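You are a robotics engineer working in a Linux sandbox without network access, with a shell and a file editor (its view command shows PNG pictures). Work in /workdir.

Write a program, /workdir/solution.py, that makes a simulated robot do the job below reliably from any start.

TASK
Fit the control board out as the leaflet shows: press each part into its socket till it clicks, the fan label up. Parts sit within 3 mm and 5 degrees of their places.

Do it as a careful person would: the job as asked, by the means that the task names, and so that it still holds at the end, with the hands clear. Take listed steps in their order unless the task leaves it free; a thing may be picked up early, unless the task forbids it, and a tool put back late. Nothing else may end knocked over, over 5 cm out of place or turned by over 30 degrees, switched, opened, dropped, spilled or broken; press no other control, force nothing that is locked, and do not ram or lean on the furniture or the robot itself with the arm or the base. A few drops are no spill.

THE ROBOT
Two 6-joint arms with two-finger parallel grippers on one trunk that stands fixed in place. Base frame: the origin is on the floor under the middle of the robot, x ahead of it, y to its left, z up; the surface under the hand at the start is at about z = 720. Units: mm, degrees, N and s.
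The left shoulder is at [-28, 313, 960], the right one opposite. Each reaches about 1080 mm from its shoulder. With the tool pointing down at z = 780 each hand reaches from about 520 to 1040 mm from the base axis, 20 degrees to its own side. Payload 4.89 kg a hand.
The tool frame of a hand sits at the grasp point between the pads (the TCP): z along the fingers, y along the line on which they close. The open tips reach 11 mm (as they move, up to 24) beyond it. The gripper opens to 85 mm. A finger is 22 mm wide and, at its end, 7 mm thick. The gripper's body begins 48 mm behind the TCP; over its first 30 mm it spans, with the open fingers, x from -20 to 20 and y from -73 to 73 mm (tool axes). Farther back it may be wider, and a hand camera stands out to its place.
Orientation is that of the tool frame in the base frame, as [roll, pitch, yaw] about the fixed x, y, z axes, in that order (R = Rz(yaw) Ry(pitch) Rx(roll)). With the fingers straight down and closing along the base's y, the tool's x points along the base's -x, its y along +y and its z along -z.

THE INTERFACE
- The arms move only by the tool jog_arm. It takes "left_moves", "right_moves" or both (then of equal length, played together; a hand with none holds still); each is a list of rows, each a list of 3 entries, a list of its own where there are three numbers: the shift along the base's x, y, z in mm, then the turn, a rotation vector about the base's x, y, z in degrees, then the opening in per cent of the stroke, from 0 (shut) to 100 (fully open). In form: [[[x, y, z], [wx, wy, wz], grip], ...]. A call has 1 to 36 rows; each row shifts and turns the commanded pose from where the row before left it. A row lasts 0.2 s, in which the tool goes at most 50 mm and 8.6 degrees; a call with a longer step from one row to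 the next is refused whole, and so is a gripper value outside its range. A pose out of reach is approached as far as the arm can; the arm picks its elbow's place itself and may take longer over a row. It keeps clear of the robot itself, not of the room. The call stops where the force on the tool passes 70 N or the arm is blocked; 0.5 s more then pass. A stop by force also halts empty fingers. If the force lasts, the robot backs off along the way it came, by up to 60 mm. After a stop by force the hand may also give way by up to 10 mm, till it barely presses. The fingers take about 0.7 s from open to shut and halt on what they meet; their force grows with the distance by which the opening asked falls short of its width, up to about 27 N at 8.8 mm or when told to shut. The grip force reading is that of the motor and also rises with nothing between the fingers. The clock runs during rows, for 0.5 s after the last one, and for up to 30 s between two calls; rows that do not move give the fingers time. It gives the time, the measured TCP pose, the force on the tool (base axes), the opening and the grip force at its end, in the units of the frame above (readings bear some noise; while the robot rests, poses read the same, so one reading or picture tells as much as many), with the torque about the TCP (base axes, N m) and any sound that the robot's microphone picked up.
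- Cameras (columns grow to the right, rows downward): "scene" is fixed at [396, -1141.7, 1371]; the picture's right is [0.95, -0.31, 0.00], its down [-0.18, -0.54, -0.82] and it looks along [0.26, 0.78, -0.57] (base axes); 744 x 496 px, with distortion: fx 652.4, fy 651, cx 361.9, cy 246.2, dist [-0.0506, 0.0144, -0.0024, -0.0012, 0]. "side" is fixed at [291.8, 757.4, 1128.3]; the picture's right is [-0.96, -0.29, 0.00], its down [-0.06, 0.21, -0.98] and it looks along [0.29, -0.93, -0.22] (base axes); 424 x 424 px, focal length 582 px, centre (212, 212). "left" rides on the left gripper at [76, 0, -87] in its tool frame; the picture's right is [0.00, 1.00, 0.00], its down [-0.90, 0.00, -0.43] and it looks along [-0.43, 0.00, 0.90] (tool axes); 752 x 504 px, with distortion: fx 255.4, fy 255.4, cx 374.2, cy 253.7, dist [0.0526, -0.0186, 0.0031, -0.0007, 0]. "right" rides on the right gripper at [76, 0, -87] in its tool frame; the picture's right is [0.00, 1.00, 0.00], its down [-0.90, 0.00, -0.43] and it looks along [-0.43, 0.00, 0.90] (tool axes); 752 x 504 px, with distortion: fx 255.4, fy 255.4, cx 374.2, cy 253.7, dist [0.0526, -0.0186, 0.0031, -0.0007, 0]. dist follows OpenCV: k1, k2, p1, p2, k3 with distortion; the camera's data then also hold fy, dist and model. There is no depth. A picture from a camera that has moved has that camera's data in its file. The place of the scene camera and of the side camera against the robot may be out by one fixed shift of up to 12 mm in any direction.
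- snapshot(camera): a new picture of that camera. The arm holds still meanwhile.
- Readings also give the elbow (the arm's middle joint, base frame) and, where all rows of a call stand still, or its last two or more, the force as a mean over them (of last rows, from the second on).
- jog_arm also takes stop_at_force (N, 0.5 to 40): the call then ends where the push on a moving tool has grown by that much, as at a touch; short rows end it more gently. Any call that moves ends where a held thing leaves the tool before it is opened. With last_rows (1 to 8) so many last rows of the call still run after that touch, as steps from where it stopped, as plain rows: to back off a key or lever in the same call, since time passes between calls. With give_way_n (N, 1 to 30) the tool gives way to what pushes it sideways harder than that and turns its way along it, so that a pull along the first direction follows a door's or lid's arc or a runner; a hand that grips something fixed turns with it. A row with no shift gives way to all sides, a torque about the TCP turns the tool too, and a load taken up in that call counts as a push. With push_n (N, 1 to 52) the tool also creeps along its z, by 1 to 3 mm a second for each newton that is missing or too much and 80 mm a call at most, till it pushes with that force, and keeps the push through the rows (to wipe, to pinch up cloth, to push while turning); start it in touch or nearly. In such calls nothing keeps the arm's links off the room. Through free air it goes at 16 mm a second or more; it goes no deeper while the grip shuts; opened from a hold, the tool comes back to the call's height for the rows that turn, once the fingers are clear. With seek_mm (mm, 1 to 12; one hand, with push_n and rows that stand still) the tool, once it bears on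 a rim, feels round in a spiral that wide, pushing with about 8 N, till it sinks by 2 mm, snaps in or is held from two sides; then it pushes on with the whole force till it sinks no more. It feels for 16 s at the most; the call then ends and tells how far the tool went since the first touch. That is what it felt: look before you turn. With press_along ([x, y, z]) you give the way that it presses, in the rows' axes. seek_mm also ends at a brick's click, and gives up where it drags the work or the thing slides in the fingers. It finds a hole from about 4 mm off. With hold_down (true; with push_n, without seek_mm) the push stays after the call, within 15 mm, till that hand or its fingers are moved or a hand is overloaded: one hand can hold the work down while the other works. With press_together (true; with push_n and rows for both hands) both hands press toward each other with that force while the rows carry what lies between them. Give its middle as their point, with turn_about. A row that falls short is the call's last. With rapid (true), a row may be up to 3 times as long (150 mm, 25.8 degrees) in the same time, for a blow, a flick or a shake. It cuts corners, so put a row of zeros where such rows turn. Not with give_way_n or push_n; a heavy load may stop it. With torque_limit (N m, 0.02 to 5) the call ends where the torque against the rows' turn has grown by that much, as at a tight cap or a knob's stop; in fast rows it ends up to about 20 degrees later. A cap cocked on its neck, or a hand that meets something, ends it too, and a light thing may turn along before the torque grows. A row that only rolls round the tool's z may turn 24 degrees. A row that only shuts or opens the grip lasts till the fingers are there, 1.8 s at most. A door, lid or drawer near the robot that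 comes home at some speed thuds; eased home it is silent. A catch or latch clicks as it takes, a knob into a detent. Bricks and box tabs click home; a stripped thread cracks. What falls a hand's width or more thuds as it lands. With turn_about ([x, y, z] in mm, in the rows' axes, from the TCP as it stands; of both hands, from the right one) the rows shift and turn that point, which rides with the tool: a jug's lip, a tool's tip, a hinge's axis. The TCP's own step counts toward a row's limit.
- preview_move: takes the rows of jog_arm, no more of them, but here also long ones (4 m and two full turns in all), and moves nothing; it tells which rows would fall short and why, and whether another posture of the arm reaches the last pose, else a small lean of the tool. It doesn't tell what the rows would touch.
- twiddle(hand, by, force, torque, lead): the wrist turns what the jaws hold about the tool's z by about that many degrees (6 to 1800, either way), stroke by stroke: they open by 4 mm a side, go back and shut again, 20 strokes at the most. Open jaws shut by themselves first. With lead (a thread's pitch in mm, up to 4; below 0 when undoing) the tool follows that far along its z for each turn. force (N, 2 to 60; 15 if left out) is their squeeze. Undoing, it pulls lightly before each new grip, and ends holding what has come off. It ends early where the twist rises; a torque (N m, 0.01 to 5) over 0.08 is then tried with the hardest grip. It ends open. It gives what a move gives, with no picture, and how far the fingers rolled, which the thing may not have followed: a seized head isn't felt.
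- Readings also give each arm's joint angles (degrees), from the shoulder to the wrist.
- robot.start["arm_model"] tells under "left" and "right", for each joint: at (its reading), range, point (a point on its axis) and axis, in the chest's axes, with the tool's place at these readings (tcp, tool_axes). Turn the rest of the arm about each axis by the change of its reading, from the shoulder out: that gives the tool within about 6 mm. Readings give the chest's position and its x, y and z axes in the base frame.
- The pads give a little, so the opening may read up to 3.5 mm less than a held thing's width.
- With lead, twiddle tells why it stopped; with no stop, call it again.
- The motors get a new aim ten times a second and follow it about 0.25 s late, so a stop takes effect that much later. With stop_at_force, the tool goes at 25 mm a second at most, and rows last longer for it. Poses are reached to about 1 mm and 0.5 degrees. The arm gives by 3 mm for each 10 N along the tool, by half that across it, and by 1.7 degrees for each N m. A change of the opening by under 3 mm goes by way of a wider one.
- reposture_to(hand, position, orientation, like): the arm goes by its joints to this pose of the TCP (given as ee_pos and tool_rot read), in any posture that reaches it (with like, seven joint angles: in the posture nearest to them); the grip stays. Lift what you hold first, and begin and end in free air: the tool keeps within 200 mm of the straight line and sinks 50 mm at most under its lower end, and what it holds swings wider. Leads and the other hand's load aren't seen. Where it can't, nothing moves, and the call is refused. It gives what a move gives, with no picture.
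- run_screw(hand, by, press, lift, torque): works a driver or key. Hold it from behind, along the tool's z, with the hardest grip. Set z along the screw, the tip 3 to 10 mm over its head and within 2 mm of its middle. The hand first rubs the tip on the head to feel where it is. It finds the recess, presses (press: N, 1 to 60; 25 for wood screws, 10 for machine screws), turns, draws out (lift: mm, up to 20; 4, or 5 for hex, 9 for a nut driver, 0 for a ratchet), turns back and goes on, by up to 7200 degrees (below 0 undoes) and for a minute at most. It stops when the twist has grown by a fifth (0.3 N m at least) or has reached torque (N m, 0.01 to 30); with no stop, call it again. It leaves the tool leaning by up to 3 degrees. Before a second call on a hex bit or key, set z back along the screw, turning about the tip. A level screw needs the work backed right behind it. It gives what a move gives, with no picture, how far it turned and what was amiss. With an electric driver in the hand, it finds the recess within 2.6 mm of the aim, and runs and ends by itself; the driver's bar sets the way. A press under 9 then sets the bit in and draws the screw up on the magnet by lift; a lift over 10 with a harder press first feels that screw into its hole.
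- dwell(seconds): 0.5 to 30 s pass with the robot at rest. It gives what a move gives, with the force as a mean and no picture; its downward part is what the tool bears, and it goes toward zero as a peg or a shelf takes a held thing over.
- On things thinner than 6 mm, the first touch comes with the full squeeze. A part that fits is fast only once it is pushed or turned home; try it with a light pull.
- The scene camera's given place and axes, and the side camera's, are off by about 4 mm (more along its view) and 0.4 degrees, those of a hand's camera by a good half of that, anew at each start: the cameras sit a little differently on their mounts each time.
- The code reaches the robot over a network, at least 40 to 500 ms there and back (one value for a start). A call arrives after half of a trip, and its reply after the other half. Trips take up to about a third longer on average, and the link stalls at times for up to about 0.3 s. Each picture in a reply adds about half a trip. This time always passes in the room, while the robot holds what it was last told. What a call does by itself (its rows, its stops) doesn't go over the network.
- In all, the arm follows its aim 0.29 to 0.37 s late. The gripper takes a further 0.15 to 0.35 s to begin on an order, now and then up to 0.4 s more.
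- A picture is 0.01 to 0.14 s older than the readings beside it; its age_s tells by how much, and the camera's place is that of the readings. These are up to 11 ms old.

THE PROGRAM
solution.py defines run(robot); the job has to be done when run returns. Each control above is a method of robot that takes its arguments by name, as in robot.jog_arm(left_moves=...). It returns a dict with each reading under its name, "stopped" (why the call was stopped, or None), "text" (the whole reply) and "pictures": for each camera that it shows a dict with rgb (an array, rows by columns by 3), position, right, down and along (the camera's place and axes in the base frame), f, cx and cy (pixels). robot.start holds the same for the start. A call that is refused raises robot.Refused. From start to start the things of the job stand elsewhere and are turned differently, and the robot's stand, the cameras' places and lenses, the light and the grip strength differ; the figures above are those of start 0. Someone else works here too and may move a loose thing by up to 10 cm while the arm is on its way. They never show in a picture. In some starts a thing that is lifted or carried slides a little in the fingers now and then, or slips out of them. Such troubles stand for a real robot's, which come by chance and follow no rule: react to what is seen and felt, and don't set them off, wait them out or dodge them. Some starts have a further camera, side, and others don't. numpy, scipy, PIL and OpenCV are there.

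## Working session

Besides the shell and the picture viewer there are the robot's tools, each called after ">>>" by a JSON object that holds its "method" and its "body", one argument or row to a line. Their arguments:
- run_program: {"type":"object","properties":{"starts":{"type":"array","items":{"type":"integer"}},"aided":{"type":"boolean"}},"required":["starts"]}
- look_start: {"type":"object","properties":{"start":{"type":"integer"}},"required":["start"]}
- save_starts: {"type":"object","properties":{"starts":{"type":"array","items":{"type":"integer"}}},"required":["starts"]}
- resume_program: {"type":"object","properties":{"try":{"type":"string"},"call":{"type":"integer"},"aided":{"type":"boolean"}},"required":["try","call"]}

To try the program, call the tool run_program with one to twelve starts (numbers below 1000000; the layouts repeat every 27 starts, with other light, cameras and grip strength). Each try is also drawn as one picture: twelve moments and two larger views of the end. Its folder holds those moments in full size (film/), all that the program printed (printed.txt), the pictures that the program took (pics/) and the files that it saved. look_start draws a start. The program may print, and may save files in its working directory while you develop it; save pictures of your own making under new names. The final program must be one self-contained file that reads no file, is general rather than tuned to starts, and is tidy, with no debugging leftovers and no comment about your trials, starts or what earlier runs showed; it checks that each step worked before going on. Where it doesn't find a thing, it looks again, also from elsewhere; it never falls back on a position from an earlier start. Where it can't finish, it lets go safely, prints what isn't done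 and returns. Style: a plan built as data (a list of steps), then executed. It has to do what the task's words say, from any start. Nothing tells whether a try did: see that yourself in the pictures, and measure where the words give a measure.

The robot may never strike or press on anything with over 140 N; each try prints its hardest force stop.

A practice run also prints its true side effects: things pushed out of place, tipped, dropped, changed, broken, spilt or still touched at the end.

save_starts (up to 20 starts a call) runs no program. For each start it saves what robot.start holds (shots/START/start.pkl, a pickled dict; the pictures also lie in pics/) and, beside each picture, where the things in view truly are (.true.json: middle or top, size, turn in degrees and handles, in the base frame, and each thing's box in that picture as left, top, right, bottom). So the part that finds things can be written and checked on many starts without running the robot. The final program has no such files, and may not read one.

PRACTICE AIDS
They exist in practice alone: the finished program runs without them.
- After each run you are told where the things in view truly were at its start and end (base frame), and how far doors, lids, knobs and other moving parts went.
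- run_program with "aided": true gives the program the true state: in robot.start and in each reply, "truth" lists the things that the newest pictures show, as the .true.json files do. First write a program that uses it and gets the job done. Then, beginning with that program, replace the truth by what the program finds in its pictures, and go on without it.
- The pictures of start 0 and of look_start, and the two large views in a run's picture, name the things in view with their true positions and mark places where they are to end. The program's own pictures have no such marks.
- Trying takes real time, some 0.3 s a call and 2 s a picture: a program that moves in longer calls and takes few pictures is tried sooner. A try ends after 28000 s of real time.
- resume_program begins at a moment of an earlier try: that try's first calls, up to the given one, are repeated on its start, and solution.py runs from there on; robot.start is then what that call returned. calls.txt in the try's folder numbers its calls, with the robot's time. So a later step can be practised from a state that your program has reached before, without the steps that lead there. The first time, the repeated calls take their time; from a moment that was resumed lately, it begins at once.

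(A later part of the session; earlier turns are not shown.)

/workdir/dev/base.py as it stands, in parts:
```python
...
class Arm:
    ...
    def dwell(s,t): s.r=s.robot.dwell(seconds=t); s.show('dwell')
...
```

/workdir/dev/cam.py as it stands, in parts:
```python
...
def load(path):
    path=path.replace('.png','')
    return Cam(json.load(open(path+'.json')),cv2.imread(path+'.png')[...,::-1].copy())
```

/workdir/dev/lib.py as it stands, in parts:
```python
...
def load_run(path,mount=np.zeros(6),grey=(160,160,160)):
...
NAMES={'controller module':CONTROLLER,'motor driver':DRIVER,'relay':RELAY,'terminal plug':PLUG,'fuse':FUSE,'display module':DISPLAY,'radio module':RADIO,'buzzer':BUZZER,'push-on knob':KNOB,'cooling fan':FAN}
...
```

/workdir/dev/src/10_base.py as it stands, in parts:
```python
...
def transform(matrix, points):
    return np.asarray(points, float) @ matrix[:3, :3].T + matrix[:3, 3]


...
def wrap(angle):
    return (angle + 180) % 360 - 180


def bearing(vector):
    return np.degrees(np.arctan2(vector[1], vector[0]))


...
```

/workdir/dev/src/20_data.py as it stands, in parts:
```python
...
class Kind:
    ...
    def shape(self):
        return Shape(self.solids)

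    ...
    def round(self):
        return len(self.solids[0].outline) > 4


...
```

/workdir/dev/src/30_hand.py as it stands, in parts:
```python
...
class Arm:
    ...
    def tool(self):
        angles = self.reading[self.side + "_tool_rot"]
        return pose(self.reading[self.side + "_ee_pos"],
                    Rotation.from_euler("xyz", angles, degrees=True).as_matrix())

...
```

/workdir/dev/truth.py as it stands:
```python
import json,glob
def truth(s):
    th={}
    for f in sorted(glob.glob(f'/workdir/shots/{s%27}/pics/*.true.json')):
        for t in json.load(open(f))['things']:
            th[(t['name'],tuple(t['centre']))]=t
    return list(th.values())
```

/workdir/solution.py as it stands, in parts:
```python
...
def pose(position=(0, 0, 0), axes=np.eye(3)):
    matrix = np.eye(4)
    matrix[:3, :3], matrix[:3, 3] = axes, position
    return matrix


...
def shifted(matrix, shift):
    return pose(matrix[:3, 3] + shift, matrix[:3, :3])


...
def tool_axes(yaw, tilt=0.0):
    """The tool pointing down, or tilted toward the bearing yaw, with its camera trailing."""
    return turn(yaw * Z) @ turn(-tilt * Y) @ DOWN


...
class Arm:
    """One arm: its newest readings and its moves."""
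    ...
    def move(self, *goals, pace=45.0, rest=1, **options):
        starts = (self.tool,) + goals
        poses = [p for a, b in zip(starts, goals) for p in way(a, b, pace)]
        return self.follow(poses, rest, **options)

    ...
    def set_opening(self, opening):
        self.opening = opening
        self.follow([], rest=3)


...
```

View /workdir/runs/014_start0/film.png

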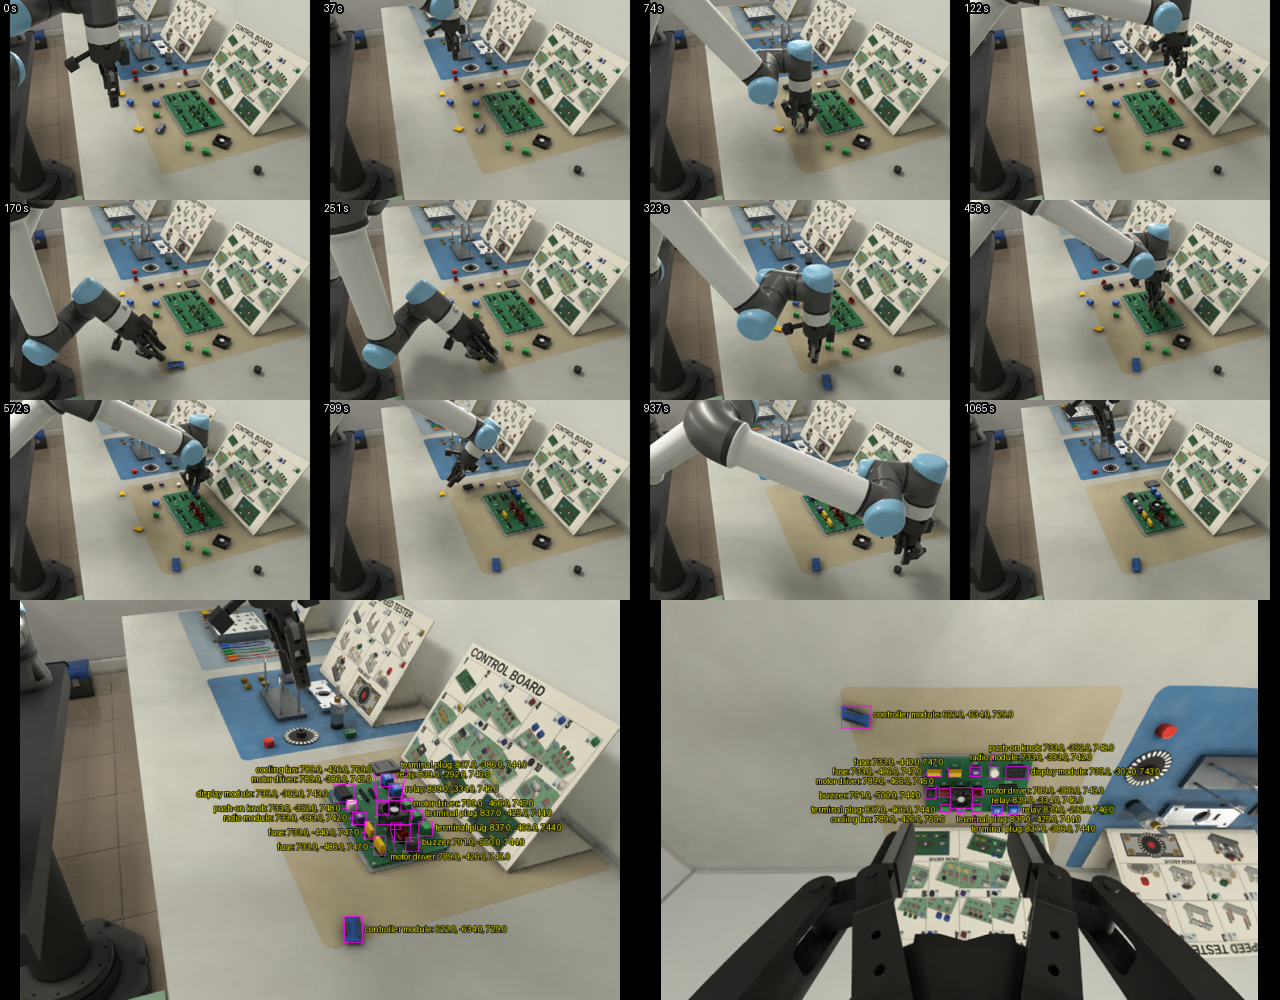

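```bash
cd /workdir/runs/014_start0; awk '/^125 /{f=1} f' trace.txt | grep -E "^    #|stopped|heard|seek" | cut -c1-250 | sed 's/; the commanded pose.*//'
```

```text
    # closed 51.50 [-0.13 -0.    0.29]
    # put down [ 620.66 -632.38  739.95] 0.00
127 t=322.9 [616.7, -630.7, 762.1] [-179.9, 0.0, 150.0] F[-0.4, -0.4, 0.4] w0.1  stopped in row 18 (right hand): the held thing left the tool
    # lost: the controller slipped out of the fingers
    # setback the controller slipped out of the fingers
    # confirm 0.60 0.20
    # lean 0.64 0.64 1.08
    # take controller [ 625.9  -705.57  723.97] w 51.70 64.70 tilt 0.00 False False
    # closed 51.20 [-0.61  0.   -0.91]
    # put down [ 621.46 -634.    739.8 ] 0.00
    # == J1
    # confirm 0.55 0.40
    # marks 1.44
    # take motor driver [636.14 -92.42 735.6 ] w 20.08 33.08 tilt 0.00 True True
    # closed 19.90 [ 0.81  0.   -0.22]
160 t=401.0 [688.1, -190.0, 818.3] [179.9, 0.3, -69.8] F[0.3, -0.4, 0.2] w0.0  stopped in row 16 (right hand): the held thing left the tool
    # lost: the motor driver slipped out of the fingers
    # setback the motor driver slipped out of the fingers
    # confirm 0.55 0.20
    # marks 1.69
    # take motor driver [ 880.58 -109.02  735.6 ] w 20.08 33.08 tilt 0.00 True True
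    # closed 20.10 [-0.04 -0.   -0.32]
    # hold 0.49 0.52 [-1.11  0.    4.77] [-0.   11.56  0.  ]
182 t=456.0 [790.2, -385.8, 769.3] [-179.9, -0.4, -179.9] F[-0.1, 0.0, 2.2] w20.1 {'push_n': 20, 'seek_mm': 3, 'press_along': [0, 0, -1]} stopped in row 3 (right hand): it sank and bears again, or is held from two sides
    # pressed [-0.3   1.47  0.9 ] True
    # == J2
    # confirm 0.55 0.30
    # marks 2.83
    # take motor driver [ 660.45 -138.49  735.6 ] w 20.00 33.00 tilt 0.00 True True
    # closed 19.70 [-0.01 -0.    0.08]
    # hold 0.51 0.52 [-1.57  0.    3.92] [-0.  8.  0.]
203 t=497.2 [789.7, -425.5, 770.3] [-179.7, 0.0, 179.9] F[-0.5, 0.1, 2.9] w19.7 {'push_n': 20, 'seek_mm': 3, 'press_along': [0, 0, -1]} stopped in row 3 (right hand): it sank and bears again, or is held from two sides
    # pressed [-0.51  1.14  0.3 ] True
    # == J3
    # confirm 0.63 0.40
    # marks 2.37
    # take motor driver [ 886.   -367.07  735.6 ] w 20.08 33.08 tilt 0.00 True True
    # closed 20.20 [ 0.31  0.   -0.32]
    # hold 0.50 0.53 [-1.98  0.    4.37] [-0.    8.12  0.  ]
221 t=528.6 [788.4, -465.6, 770.4] [-179.9, -0.4, -179.9] F[-1.1, -0.2, 4.2] w20.2 {'push_n': 20, 'seek_mm': 3, 'press_along': [0, 0, -1]} stopped in row 3 (right hand): it sank and bears again, or is held from two sides
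    # pressed [-0.5  -0.75  2.  ] True
    # == K1
    # confirm 0.69 0.40
    # marks 3.85
    # take relay [ 564.26 -273.18  736.7 ] w 19.00 32.00 tilt 0.00 True True
    # closed 18.80 [ 0.09 -0.    0.34]
    # hold 0.49 0.59 [-1.43 -0.    3.09] [-0.    0.85 -0.  ]
241 t=572.3 [838.9, -292.1, 768.0] [-179.8, 1.0, -90.3] F[-0.3, 0.1, 3.8] w18.8 {'push_n': 20, 'seek_mm': 3, 'press_along': [0, 0, -1]} stopped in row 3 (right hand): it sank and bears again, or is held from two sides
    # pressed [-1.82  0.59 -3.36] True
    # == K2
    # confirm 0.70 0.20
    # marks 3.17
    # take relay [ 661.62 -313.44  736.7 ] w 19.00 32.00 tilt 0.00 True True
    # closed 19.10 [-0.08 -0.   -0.66]
    # hold 0.48 0.53 [-2.41 -0.    2.92] [-0.    0.61 -0.  ]
261 t=612.8 [839.0, -333.1, 769.6] [179.9, 0.2, 90.3] F[-1.2, -0.4, 2.6] w18.8 {'push_n': 20, 'seek_mm': 3, 'press_along': [0, 0, -1]} stopped in row 3 (right hand): it sank and bears again, or is held from two sides
    # pressed [-0.85  0.58 -0.1 ] True
    # == M1
    # confirm 0.64 0.40
    # marks inf
    # take terminal plug [ 640.69 -381.78  731.  ] w 16.00 29.00 tilt 0.00 True True
    # closed 16.10 [ 0.42 -0.   -1.4 ]
    # hold 0.51 0.54 [-1.02 -0.    1.83] [-0.    1.11  0.  ]
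285 t=654.8 [836.9, -386.1, 765.1] [179.7, 0.0, 89.9] F[0.2, -0.4, 2.3] w16.1 {'push_n': 20, 'seek_mm': 3, 'press_along': [0, 0, -1]} stopped in row 3 (right hand): it sank and bears again, or is held from two sides
    # pressed [-0.48  0.54  0.  ] True
    # == M2
    # confirm 0.65 0.60
    # marks inf
    # take terminal plug [ 730.46 -618.18  731.  ] w 16.00 29.00 tilt 0.00 True True
    # closed 15.90 [ 1.3   0.   -0.18]
    # hold 0.50 0.54 [-0.16  0.    0.66] [ 0.   -1.99  0.  ]
311 t=701.4 [837.2, -426.3, 766.3] [179.9, -0.1, 90.0] F[-1.7, -0.3, 3.8] w15.9 {'push_n': 20, 'seek_mm': 3, 'press_along': [0, 0, -1]} stopped in row 3 (right hand): it sank and bears again, or is held from two sides
    # pressed [-1.22  0.7  -0.01] True
    # == M3
    # confirm 0.64 0.20
    # marks inf
    # take terminal plug [ 687.08 -575.5   731.  ] w 16.00 29.00 tilt 0.00 True True
    # closed 16.00 [-0.05 -0.   -0.2 ]
    # hold 0.64 0.64 [-0.65  0.    0.94] [-0.    1.94  0.  ]
331 t=745.5 [836.9, -465.0, 767.8] [179.5, 0.5, 89.8] F[0.6, 0.0, 2.8] w16.0 {'push_n': 20, 'seek_mm': 3, 'press_along': [0, 0, -1]} stopped in row 3 (right hand): it sank and bears again, or is held from two sides
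    # pressed [ 0.8  -0.61  0.3 ] True
    # == F1
    # confirm 0.65 0.30
    # lean 0.69 0.68 1.74
    # take fuse [ 557.8  -428.94  724.5 ] w 28.50 41.50 tilt 37.50 True True
    # closed 29.30 [0.13 0.   0.04]
    # hold 0.47 0.66 [-0.39  0.    3.17] [-0.   1.4  0. ]
352 t=788.5 [705.9, -439.8, 760.4] [-179.2, 61.6, -179.4] F[-1.8, 1.3, 0.5] w28.7 {'push_n': 20, 'seek_mm': 3, 'press_along': [0, 0, -1]} stopped in row 3 (right hand): it sank and bears again, or is held from two sides
    # pressed [ 0.2  -3.48 -0.96] True
    # == F2
    # confirm 0.66 0.10
    # lean 0.70 0.69 3.48
    # take fuse [ 544.84 -184.3   724.5 ] w 28.50 41.50 tilt 37.50 True True
    # closed 28.70 [-0.04  0.   -0.42]
    # hold 0.57 0.61 [ 1.4  0.  -0.1] [-0.   10.02  0.  ]
378 t=834.5 [708.1, -485.7, 762.7] [-179.2, 56.2, -179.4] F[0.2, 0.4, 3.7] w28.7 {'push_n': 20, 'seek_mm': 3, 'press_along': [0, 0, -1]} stopped in row 3 (right hand): it sank and bears again, or is held from two sides
    # pressed [ 0.28 -1.   -0.19] True
    # == LCD
    # confirm 0.74 0.60
    # marks 2.17
    # take display [ 668.83 -179.57  733.6 ] w 24.00 37.00 tilt 0.00 True True
    # closed 23.90 [-0.14  0.   -1.11]
    # hold 0.62 0.63 [-0.43 -0.    0.85] [-0.    3.02  0.  ]
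402 t=876.5 [735.1, -302.3, 768.1] [179.9, 0.0, -89.7] F[0.1, -1.1, 1.8] w23.9 {'push_n': 20, 'seek_mm': 3, 'press_along': [0, 0, -1]} stopped in row 3 (right hand): it sank and bears again, or is held from two sides
    # pressed [-0.09  0.58  0.2 ] True
    # == RF
    # confirm 0.71 0.30
    # marks 1.43
    # take radio [ 733.19 -178.6   733.6 ] w 16.00 29.00 tilt 0.00 True True
    # closed 16.10 [-0.3  -0.    0.29]
    # hold 0.56 0.65 [-2.69  0.    3.5 ] [ 0.   -3.65  0.  ]
428 t=925.0 [732.8, -392.7, 768.3] [-179.5, -3.3, -89.8] F[0.0, 0.0, 1.1] w16.1 {'push_n': 20, 'seek_mm': 3, 'press_along': [0, 0, -1]} stopped in row 3 (right hand): it sank and bears again, or is held from two sides
    # pressed [-3.11  0.61 -4.63] True
    # == BZ
    # confirm 0.79 0.40
    # take buzzer [ 843.45 -739.63  734.65] w 21.89 34.89 tilt 0.00 True True
    # closed 21.70 [0.17 0.   0.04]
    # hold 0.59 0.68 [-2.17 -0.    3.25] [ 0.   -1.93 -0.  ]
452 t=977.0 [791.0, -499.6, 765.7] [179.6, -1.0, 101.5] F[0.6, -0.4, 3.2] w21.7 {'push_n': 20, 'seek_mm': 3, 'press_along': [0, 0, -1]} stopped in row 3 (right hand): it sank and bears again, or is held from two sides
    # pressed [-1.19 -0.99 -3.08] True
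    # == the shaft
    # confirm 0.73 0.40
    # marks inf
    # take knob [ 805.8  -206.13  728.55] w 19.43 32.43 tilt 0.00 True True
    # closed 19.90 [ 0.2   0.   -0.35]
    # hold 0.59 0.63 [-2.33  0.    2.98] [-0.   2.1 -0. ]
474 t=1015.6 [732.5, -351.7, 767.0] [-180.0, -0.2, -179.7] F[-0.2, -0.6, 2.1] w19.9 {'push_n': 20, 'seek_mm': 3, 'press_along': [0, 0, -1]} stopped in row 3 (right hand): it sank and bears again, or is held from two sides
    # pressed [-0.3   0.55  0.  ] True
    # == the posts
    # confirm 0.76 0.50
    # marks inf
    # take fan [ 807.25 -589.91  727.05] w 50.00 63.00 tilt 0.00 True True
    # closed 49.80 [ 0.34  0.   -0.16]
    # hold 0.55 0.66 [-1.16 -0.    3.3 ] [ 0.   -1.74 -0.  ]
498 t=1057.0 [790.0, -425.5, 786.5] [179.9, -1.2, -179.8] F[0.7, 0.0, 3.1] w49.8 {'push_n': 20, 'seek_mm': 3, 'press_along': [0, 0, -1]} stopped in row 3 (right hand): it sank and bears again, or is held from two sides
    # pressed [ 1.89  0.75 -3.51] True
```

```bash
cd /workdir/dev; cat >> lib.py <<'EOF'
KN={k.name:k for k in NAMES.values()}
def load_job(r):
    b,m,g,tfc=pickle.load(open(f'/workdir/runs/{r}/cal.pkl','rb')); V=load_run(r,m,g); L=pickle.load(open(f'/workdir/runs/{r}/log.pkl','rb'))
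    for v,e in zip(V,L): v.tool=v.given@tfc; v.held=e.get('held'); v.parts=e.get('parts')
    return b,V
def things(v):
    t=v.truth
    return [] if not t else (t['things'] if isinstance(t,dict) else t)
EOF
cat > holds.py <<'EOF'
from lib import *
for r in sys.argv[1:]:
    b,V=load_job(r)
    for v in V:
        if v.held:
            k=KN[v.held[0]]; T=v.tool@v.held[1]; c=k.corners; mid=transform(T,(c.min(0)+c.max(0))/2)
            ts=[t for t in things(v) if NAMES.get(t['name']) is k]
            if not ts: print(v.n,k.name,'not in truth'); continue
            t=min(ts,key=lambda t:np.linalg.norm(t['centre']-mid))
            print(r,v.n,k.name,((t['centre']-mid)@v.tool[:3,:3]).round(1),'yaw',round(wrap(t['yaw']-bearing(T[:,0]))),'tilt',t['tilt'])
EOF
python3 holds.py 014_start0; grep -B8 -A3 "^352 " ../runs/014_start0/trace.txt | cut -c1-400
```

```text
014_start0 178 motor driver [ 0.9 -0.   0.3] yaw 0 tilt 1
014_start0 194 motor driver [ 1.1 -0.4 -0.4] yaw 0 tilt 1
014_start0 216 motor driver [-0.9 -0.6  1.8] yaw 0 tilt 0
014_start0 232 relay [ 0.3 -1.2 -0.7] yaw 0 tilt 0
014_start0 258 relay [0.8 0.2 0.2] yaw 0 tilt 1
014_start0 276 terminal plug [ 1.4 -0.2 -0.3] yaw 1 tilt 0
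014_start0 302 terminal plug [ 0.1  0.4 -0.6] yaw -179 tilt 1
014_start0 322 terminal plug [ 0.7 -0.3 -0.6] yaw 0 tilt 1
014_start0 345 fuse [0.7 0.1 1. ] yaw 0 tilt 1
014_start0 369 fuse [-0.4  0.1  0.5] yaw 1 tilt 1
014_start0 394 display [-0.2 -0.9 -0. ] yaw 0 tilt 1
014_start0 419 radio [-0.8 -1.3 -0.3] yaw -1 tilt 0
014_start0 443 buzzer [-0.   0.3  0. ] yaw -3 tilt 1
014_start0 468 knob [-1.1 -0.1 -0.6] yaw 48 tilt 0
014_start0 489 fan [-0.1 -0.5 -0.2] yaw -90 tilt 0
345 picture 57
    # hold 0.47 0.66 [-0.39  0.    3.17] [-0.   1.4  0. ]
346 t=776.8 [705.9, -440.0, 781.4] [179.6, 54.1, 180.0] F[-0.3, -0.8, 0.5] w29.3 {'stop_at_force': 4}  
347 t=778.6 [707.1, -439.8, 776.7] [-179.5, 53.9, -179.4] F[0.4, -0.7, 0.0] w29.3 {'stop_at_force': 4}  
348 t=779.6 [707.2, -439.3, 775.7] [-179.5, 53.9, -179.9] F[0.5, 0.2, 0.6] w29.3   
349 t=780.6 [706.5, -441.4, 774.5] [179.3, 53.6, 179.7] F[-0.3, -0.3, -0.2] w29.3   
350 t=781.6 [705.5, -440.8, 775.8] [179.6, 54.0, 180.0] F[-0.1, 0.0, 0.0] w29.3   
351 t=782.6 [706.8, -440.2, 775.8] [-179.5, 53.9, -179.9] F[0.3, 0.5, -0.3] w29.3   
352 t=788.5 [705.9, -439.8, 760.4] [-179.2, 61.6, -179.4] F[-1.8, 1.3, 0.5] w28.7 {'push_n': 20, 'seek_mm': 3, 'press_along': [0, 0, -1]} stopped in row 3 (right hand): it sank and bears again, or is held from two sides; the commanded pose is now the measured one the right tool went since the first touch: [-0.9, -0.4, -10.7] | the right forearm leant on something, up to 84 N | heard: snap | hardes
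    # pressed [ 0.2  -3.48 -0.96] True
353 t=790.3 [706.0, -440.1, 760.9] [-179.1, 61.7, -179.4] F[-0.1, -0.4, -0.3] w37.9   the right forearm leant on something, up to 20 N | hardest press of base, trunk or arm so far: 82 N
354 t=792.8 [658.6, -439.6, 785.4] [-179.2, 61.6, -179.4] F[0.2, 0.6, 0.6] w37.9   the right forearm leant on something, up to 20 N | hardest press of base, trunk or arm so far: 82 N
```

```bash
cd /workdir/dev; grep -n "leant" ../runs/014_start0/trace.txt | cut -c1-60,280-420; cat > t_x.py <<'EOF'
def run(robot):
    print(robot.start['text'][-900:])
    robot.snapshot(camera='scene'); robot.snapshot(camera='side')
EOF
cat src/*.py t_x.py > ../solution.py
```

```text
465:352 t=788.5 [705.9, -439.8, 760.4] [-179.2, 61.6, -179.4ool went since the first touch: [-0.9, -0.4, -10.7] | the right forearm leant on something, up to 84 N | heard: snap | hardest press of base,
467:353 t=790.3 [706.0, -440.1, 760.9] [-179.1, 61.7, -179.4
468:354 t=792.8 [658.6, -439.6, 785.4] [-179.2, 61.6, -179.4
```

>>> {"method": "resume_program", "body": {
  "try": "014_start0",
  "call": 352
}}

```text
start 0: the program ran to its end; ended at 789 s after 2 calls; force stops 0; side effects: cb fuse0 is still touched; picture: runs/015_start0/film.png
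truly, at the start (base frame, mm): controller module middle [632.0, -455.0, 729.0], turned 55.0 degrees; motor driver middle [636.0, -92.0, 731.0], turned 78.0 degrees; motor driver middle [881.0, -109.0, 731.0], turned 84.0 degrees; motor driver middle [887.0, -367.0, 731.0], turned -78.0 degrees; relay middle [565.0, -273.0, 732.0], turned 118.0 degrees; relay middle [662.0, -313.0, 732.0], turned -38.0 degrees; terminal plug middle [731.0, -618.0, 731.0], turned 147.0 degrees; terminal plug middle [641.0, -381.0, 731.0], turned -29.0 degrees; terminal plug middle [687.0, -575.0, 731.0], turned -123.0 degrees; fuse middle [558.0, -429.0, 724.0], turned -42.0 degrees; fuse middle [546.0, -184.0, 724.0], turned 78.0 degrees; display module middle [669.0, -179.0, 729.0], turned -174.0 degrees; radio module middle [734.0, -178.0, 729.0], turned 164.0 degrees; buzzer middle [844.0, -739.0, 730.0], turned 137.0 degrees; push-on knob middle [807.0, -206.0, 728.0], turned 45.0 degrees; cooling fan middle [808.0, -590.0, 727.0], turned -141.0 degrees
truly, at the end (base frame, mm): controller module middle [622.0, -634.0, 729.0], turned -110.0 degrees; motor driver middle [789.0, -426.0, 745.0], turned -90.0 degrees; motor driver middle [789.0, -386.0, 745.0], turned -90.0 degrees; motor driver middle [789.0, -466.0, 745.0], turned -90.0 degrees; relay middle [839.0, -292.0, 746.0], turned -90.0 degrees; relay middle [839.0, -334.0, 746.0], turned -90.0 degrees; terminal plug middle [837.0, -425.0, 744.0], turned 90.0 degrees; terminal plug middle [837.0, -386.0, 744.0], turned -90.0 degrees; terminal plug middle [837.0, -466.0, 744.0], turned 90.0 degrees; fuse middle [731.0, -440.0, 747.0], turned 90.0 degrees; fuse middle [546.0, -184.0, 724.0], turned 78.0 degrees; display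 module middle [669.0, -179.0, 729.0], turned -174.0 degrees; radio module middle [734.0, -178.0, 729.0], turned 164.0 degrees; buzzer middle [844.0, -739.0, 730.0], turned 137.0 degrees; push-on knob middle [807.0, -206.0, 728.0], turned 45.0 degrees; cooling fan middle [808.0, -590.0, 727.0], turned -141.0 degrees
es: [5.0, -11.4, 0.0, 109.6, 98.3, 90.0, 5.0]
left_elbow: [-22.0, 420.9, 1375.4]
right_ee_pos: [706.1, -439.9, 760.6]
right_tool_rot: [-179.2, 61.6, -179.4]
right_contact_force: [-0.9, 1.3, 0.9]
right_mean force: [-0.71, 0.4, 9.3]
right_ft_torque: [0.05, 0.04, 0.03]
right_grip_width: 29.0
right_grip_force: 26.6
right_joint angles: [-20.5, 58.7, 0.0, 121.4, 240.2, 72.4, -10.3]
right_elbow: [404.1, -540.5, 1179.5]
right joints allow a turn about the tool's z of: [180.0, -160.0]
the right tool went since the first touch: [-0.9, -0.4, -10.7]
the right forearm leant on something, up to 84 N
chest position: [-0.2, -0.0, 960.1]
chest axes: [[1.0, 0.0001, 0.0003], [-0.0001, 1.0, -0.0002], [-0.0003, 0.0002, 1.0]]
heard: snap
hardest press of base, trunk or arm so far: 82 N
stopped in row 3 (right hand): it sank and bears again, or is held from two sides; the commanded pose is now the measured one
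```

```bash
cd /workdir/dev; ls ../runs/015_start0/pics | tail -5; python3 - <<'EOF'
import cv2,glob,numpy as np
f=sorted(glob.glob('../runs/015_start0/pics/*.png'))
a=cv2.imread([x for x in f if 'scene' in x][-1]); b=cv2.imread([x for x in f if 'side' in x][-1])
a=cv2.resize(a,None,fx=1.6,fy=1.6); b=cv2.resize(b,(a.shape[0],a.shape[0]))
cv2.imwrite('../pics/t.png',np.hstack([a,b]))
EOF
```

```text
399_scene.json
399_scene.png
400_side.json
400_side.png
```

View /workdir/pics/t.png

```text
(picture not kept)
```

```bash
cd /workdir/dev; cat > t_x.py <<'EOF'
def note(*a): pass
def run(robot):
    arm=Arm(robot,'right')
    arm.set_opening(20-3.0); print(arm.width,arm.reading['right_grip_force'])
    arm.move(shifted(arm.tool,12*Z),pace=6,rest=0)
    T=arm.tool; G=pose((787,-312,790),tool_axes(-90))
    arm.move(shifted(T,50*Z),shifted(G,30*Z),G,pace=32,rest=2)
    print(arm.tool[:3,3],arm.width,arm.reading['right_grip_force'],arm.reading['stopped'],arm.reading['text'][-300:])
    r=robot.dwell(seconds=2); print(r['right_grip_width'],r['text'][-200:])
EOF
cat src/*.py t_x.py > ../solution.py
```

```text
(no output)
```

>>> {"method": "resume_program", "body": {
  "try": "014_start0",
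  "call": 32
}}

```text
start 0: the program ran to its end; ended at 89 s after 4 calls; force stops 0; side effects: none; picture: runs/016_start0/film.png
truly, at the start (base frame, mm): controller module middle [632.0, -455.0, 729.0], turned 55.0 degrees; motor driver middle [636.0, -92.0, 731.0], turned 78.0 degrees; motor driver middle [881.0, -109.0, 731.0], turned 84.0 degrees; motor driver middle [887.0, -367.0, 731.0], turned -78.0 degrees; relay middle [565.0, -273.0, 732.0], turned 118.0 degrees; relay middle [662.0, -313.0, 732.0], turned -38.0 degrees; terminal plug middle [731.0, -618.0, 731.0], turned 147.0 degrees; terminal plug middle [641.0, -381.0, 731.0], turned -29.0 degrees; terminal plug middle [687.0, -575.0, 731.0], turned -123.0 degrees; fuse middle [558.0, -429.0, 724.0], turned -42.0 degrees; fuse middle [546.0, -184.0, 724.0], turned 78.0 degrees; display module middle [669.0, -179.0, 729.0], turned -174.0 degrees; radio module middle [734.0, -178.0, 729.0], turned 164.0 degrees; buzzer middle [844.0, -739.0, 730.0], turned 137.0 degrees; push-on knob middle [807.0, -206.0, 728.0], turned 45.0 degrees; cooling fan middle [808.0, -590.0, 727.0], turned -141.0 degrees
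truly, at the end (base frame, mm): controller module middle [787.0, -314.0, 750.0], turned -90.0 degrees; motor driver middle [636.0, -92.0, 731.0], turned 78.0 degrees; motor driver middle [881.0, -109.0, 731.0], turned 84.0 degrees; motor driver middle [887.0, -367.0, 731.0], turned -78.0 degrees; relay middle [565.0, -273.0, 732.0], turned 118.0 degrees; relay middle [662.0, -313.0, 732.0], turned -38.0 degrees; terminal plug middle [731.0, -618.0, 731.0], turned 147.0 degrees; terminal plug middle [641.0, -381.0, 731.0], turned -29.0 degrees; terminal plug middle [687.0, -575.0, 731.0], turned -123.0 degrees; fuse middle [558.0, -429.0, 724.0], turned -42.0 degrees; fuse middle [546.0, -184.0, 724.0], turned 78.0 degrees; display module middle [669.0, -179.0, 729.0], turned -174.0 degrees; radio module middle [734.0, -178.0, 729.0], turned 164.0 degrees; buzzer middle [844.0, -739.0, 730.0], turned 137.0 degrees; push-on knob middle [807.0, -206.0, 728.0], turned 45.0 degrees; cooling fan middle [808.0, -590.0, 727.0], turned -141.0 degrees
19.9 6.9
[ 787.2 -311.7  790.3] 17.3 0.1 stopped in row 30 (right hand): the held thing left the tool; the commanded pose is now the measured one _elbow: [363.7, -422.3, 1259.3]
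right joints allow a turn about the tool's z of: [80.0, -260.0]
chest position: [-0.0, -0.2, 960.1]
chest axes: [[1.0, 0.0, 0.0], [0.0, 1.0, 0.0], [0.0, 0.0, 1.0]]
stopped in row 30 (right hand): the held thing left the tool; the commanded pose is now the measured one
17.3 
right_joint angles: [-2.0, 45.4, 0.0, 79.8, 125.1, 90.0, 88.1]
right_elbow: [363.7, -422.3, 1259.3]
chest position: [-0.0, -0.2, 960.1]
chest axes: [[1.0, 0.0, 0.0], [0.0, 1.0, 0.0], [0.0, 0.0, 1.0]]
```

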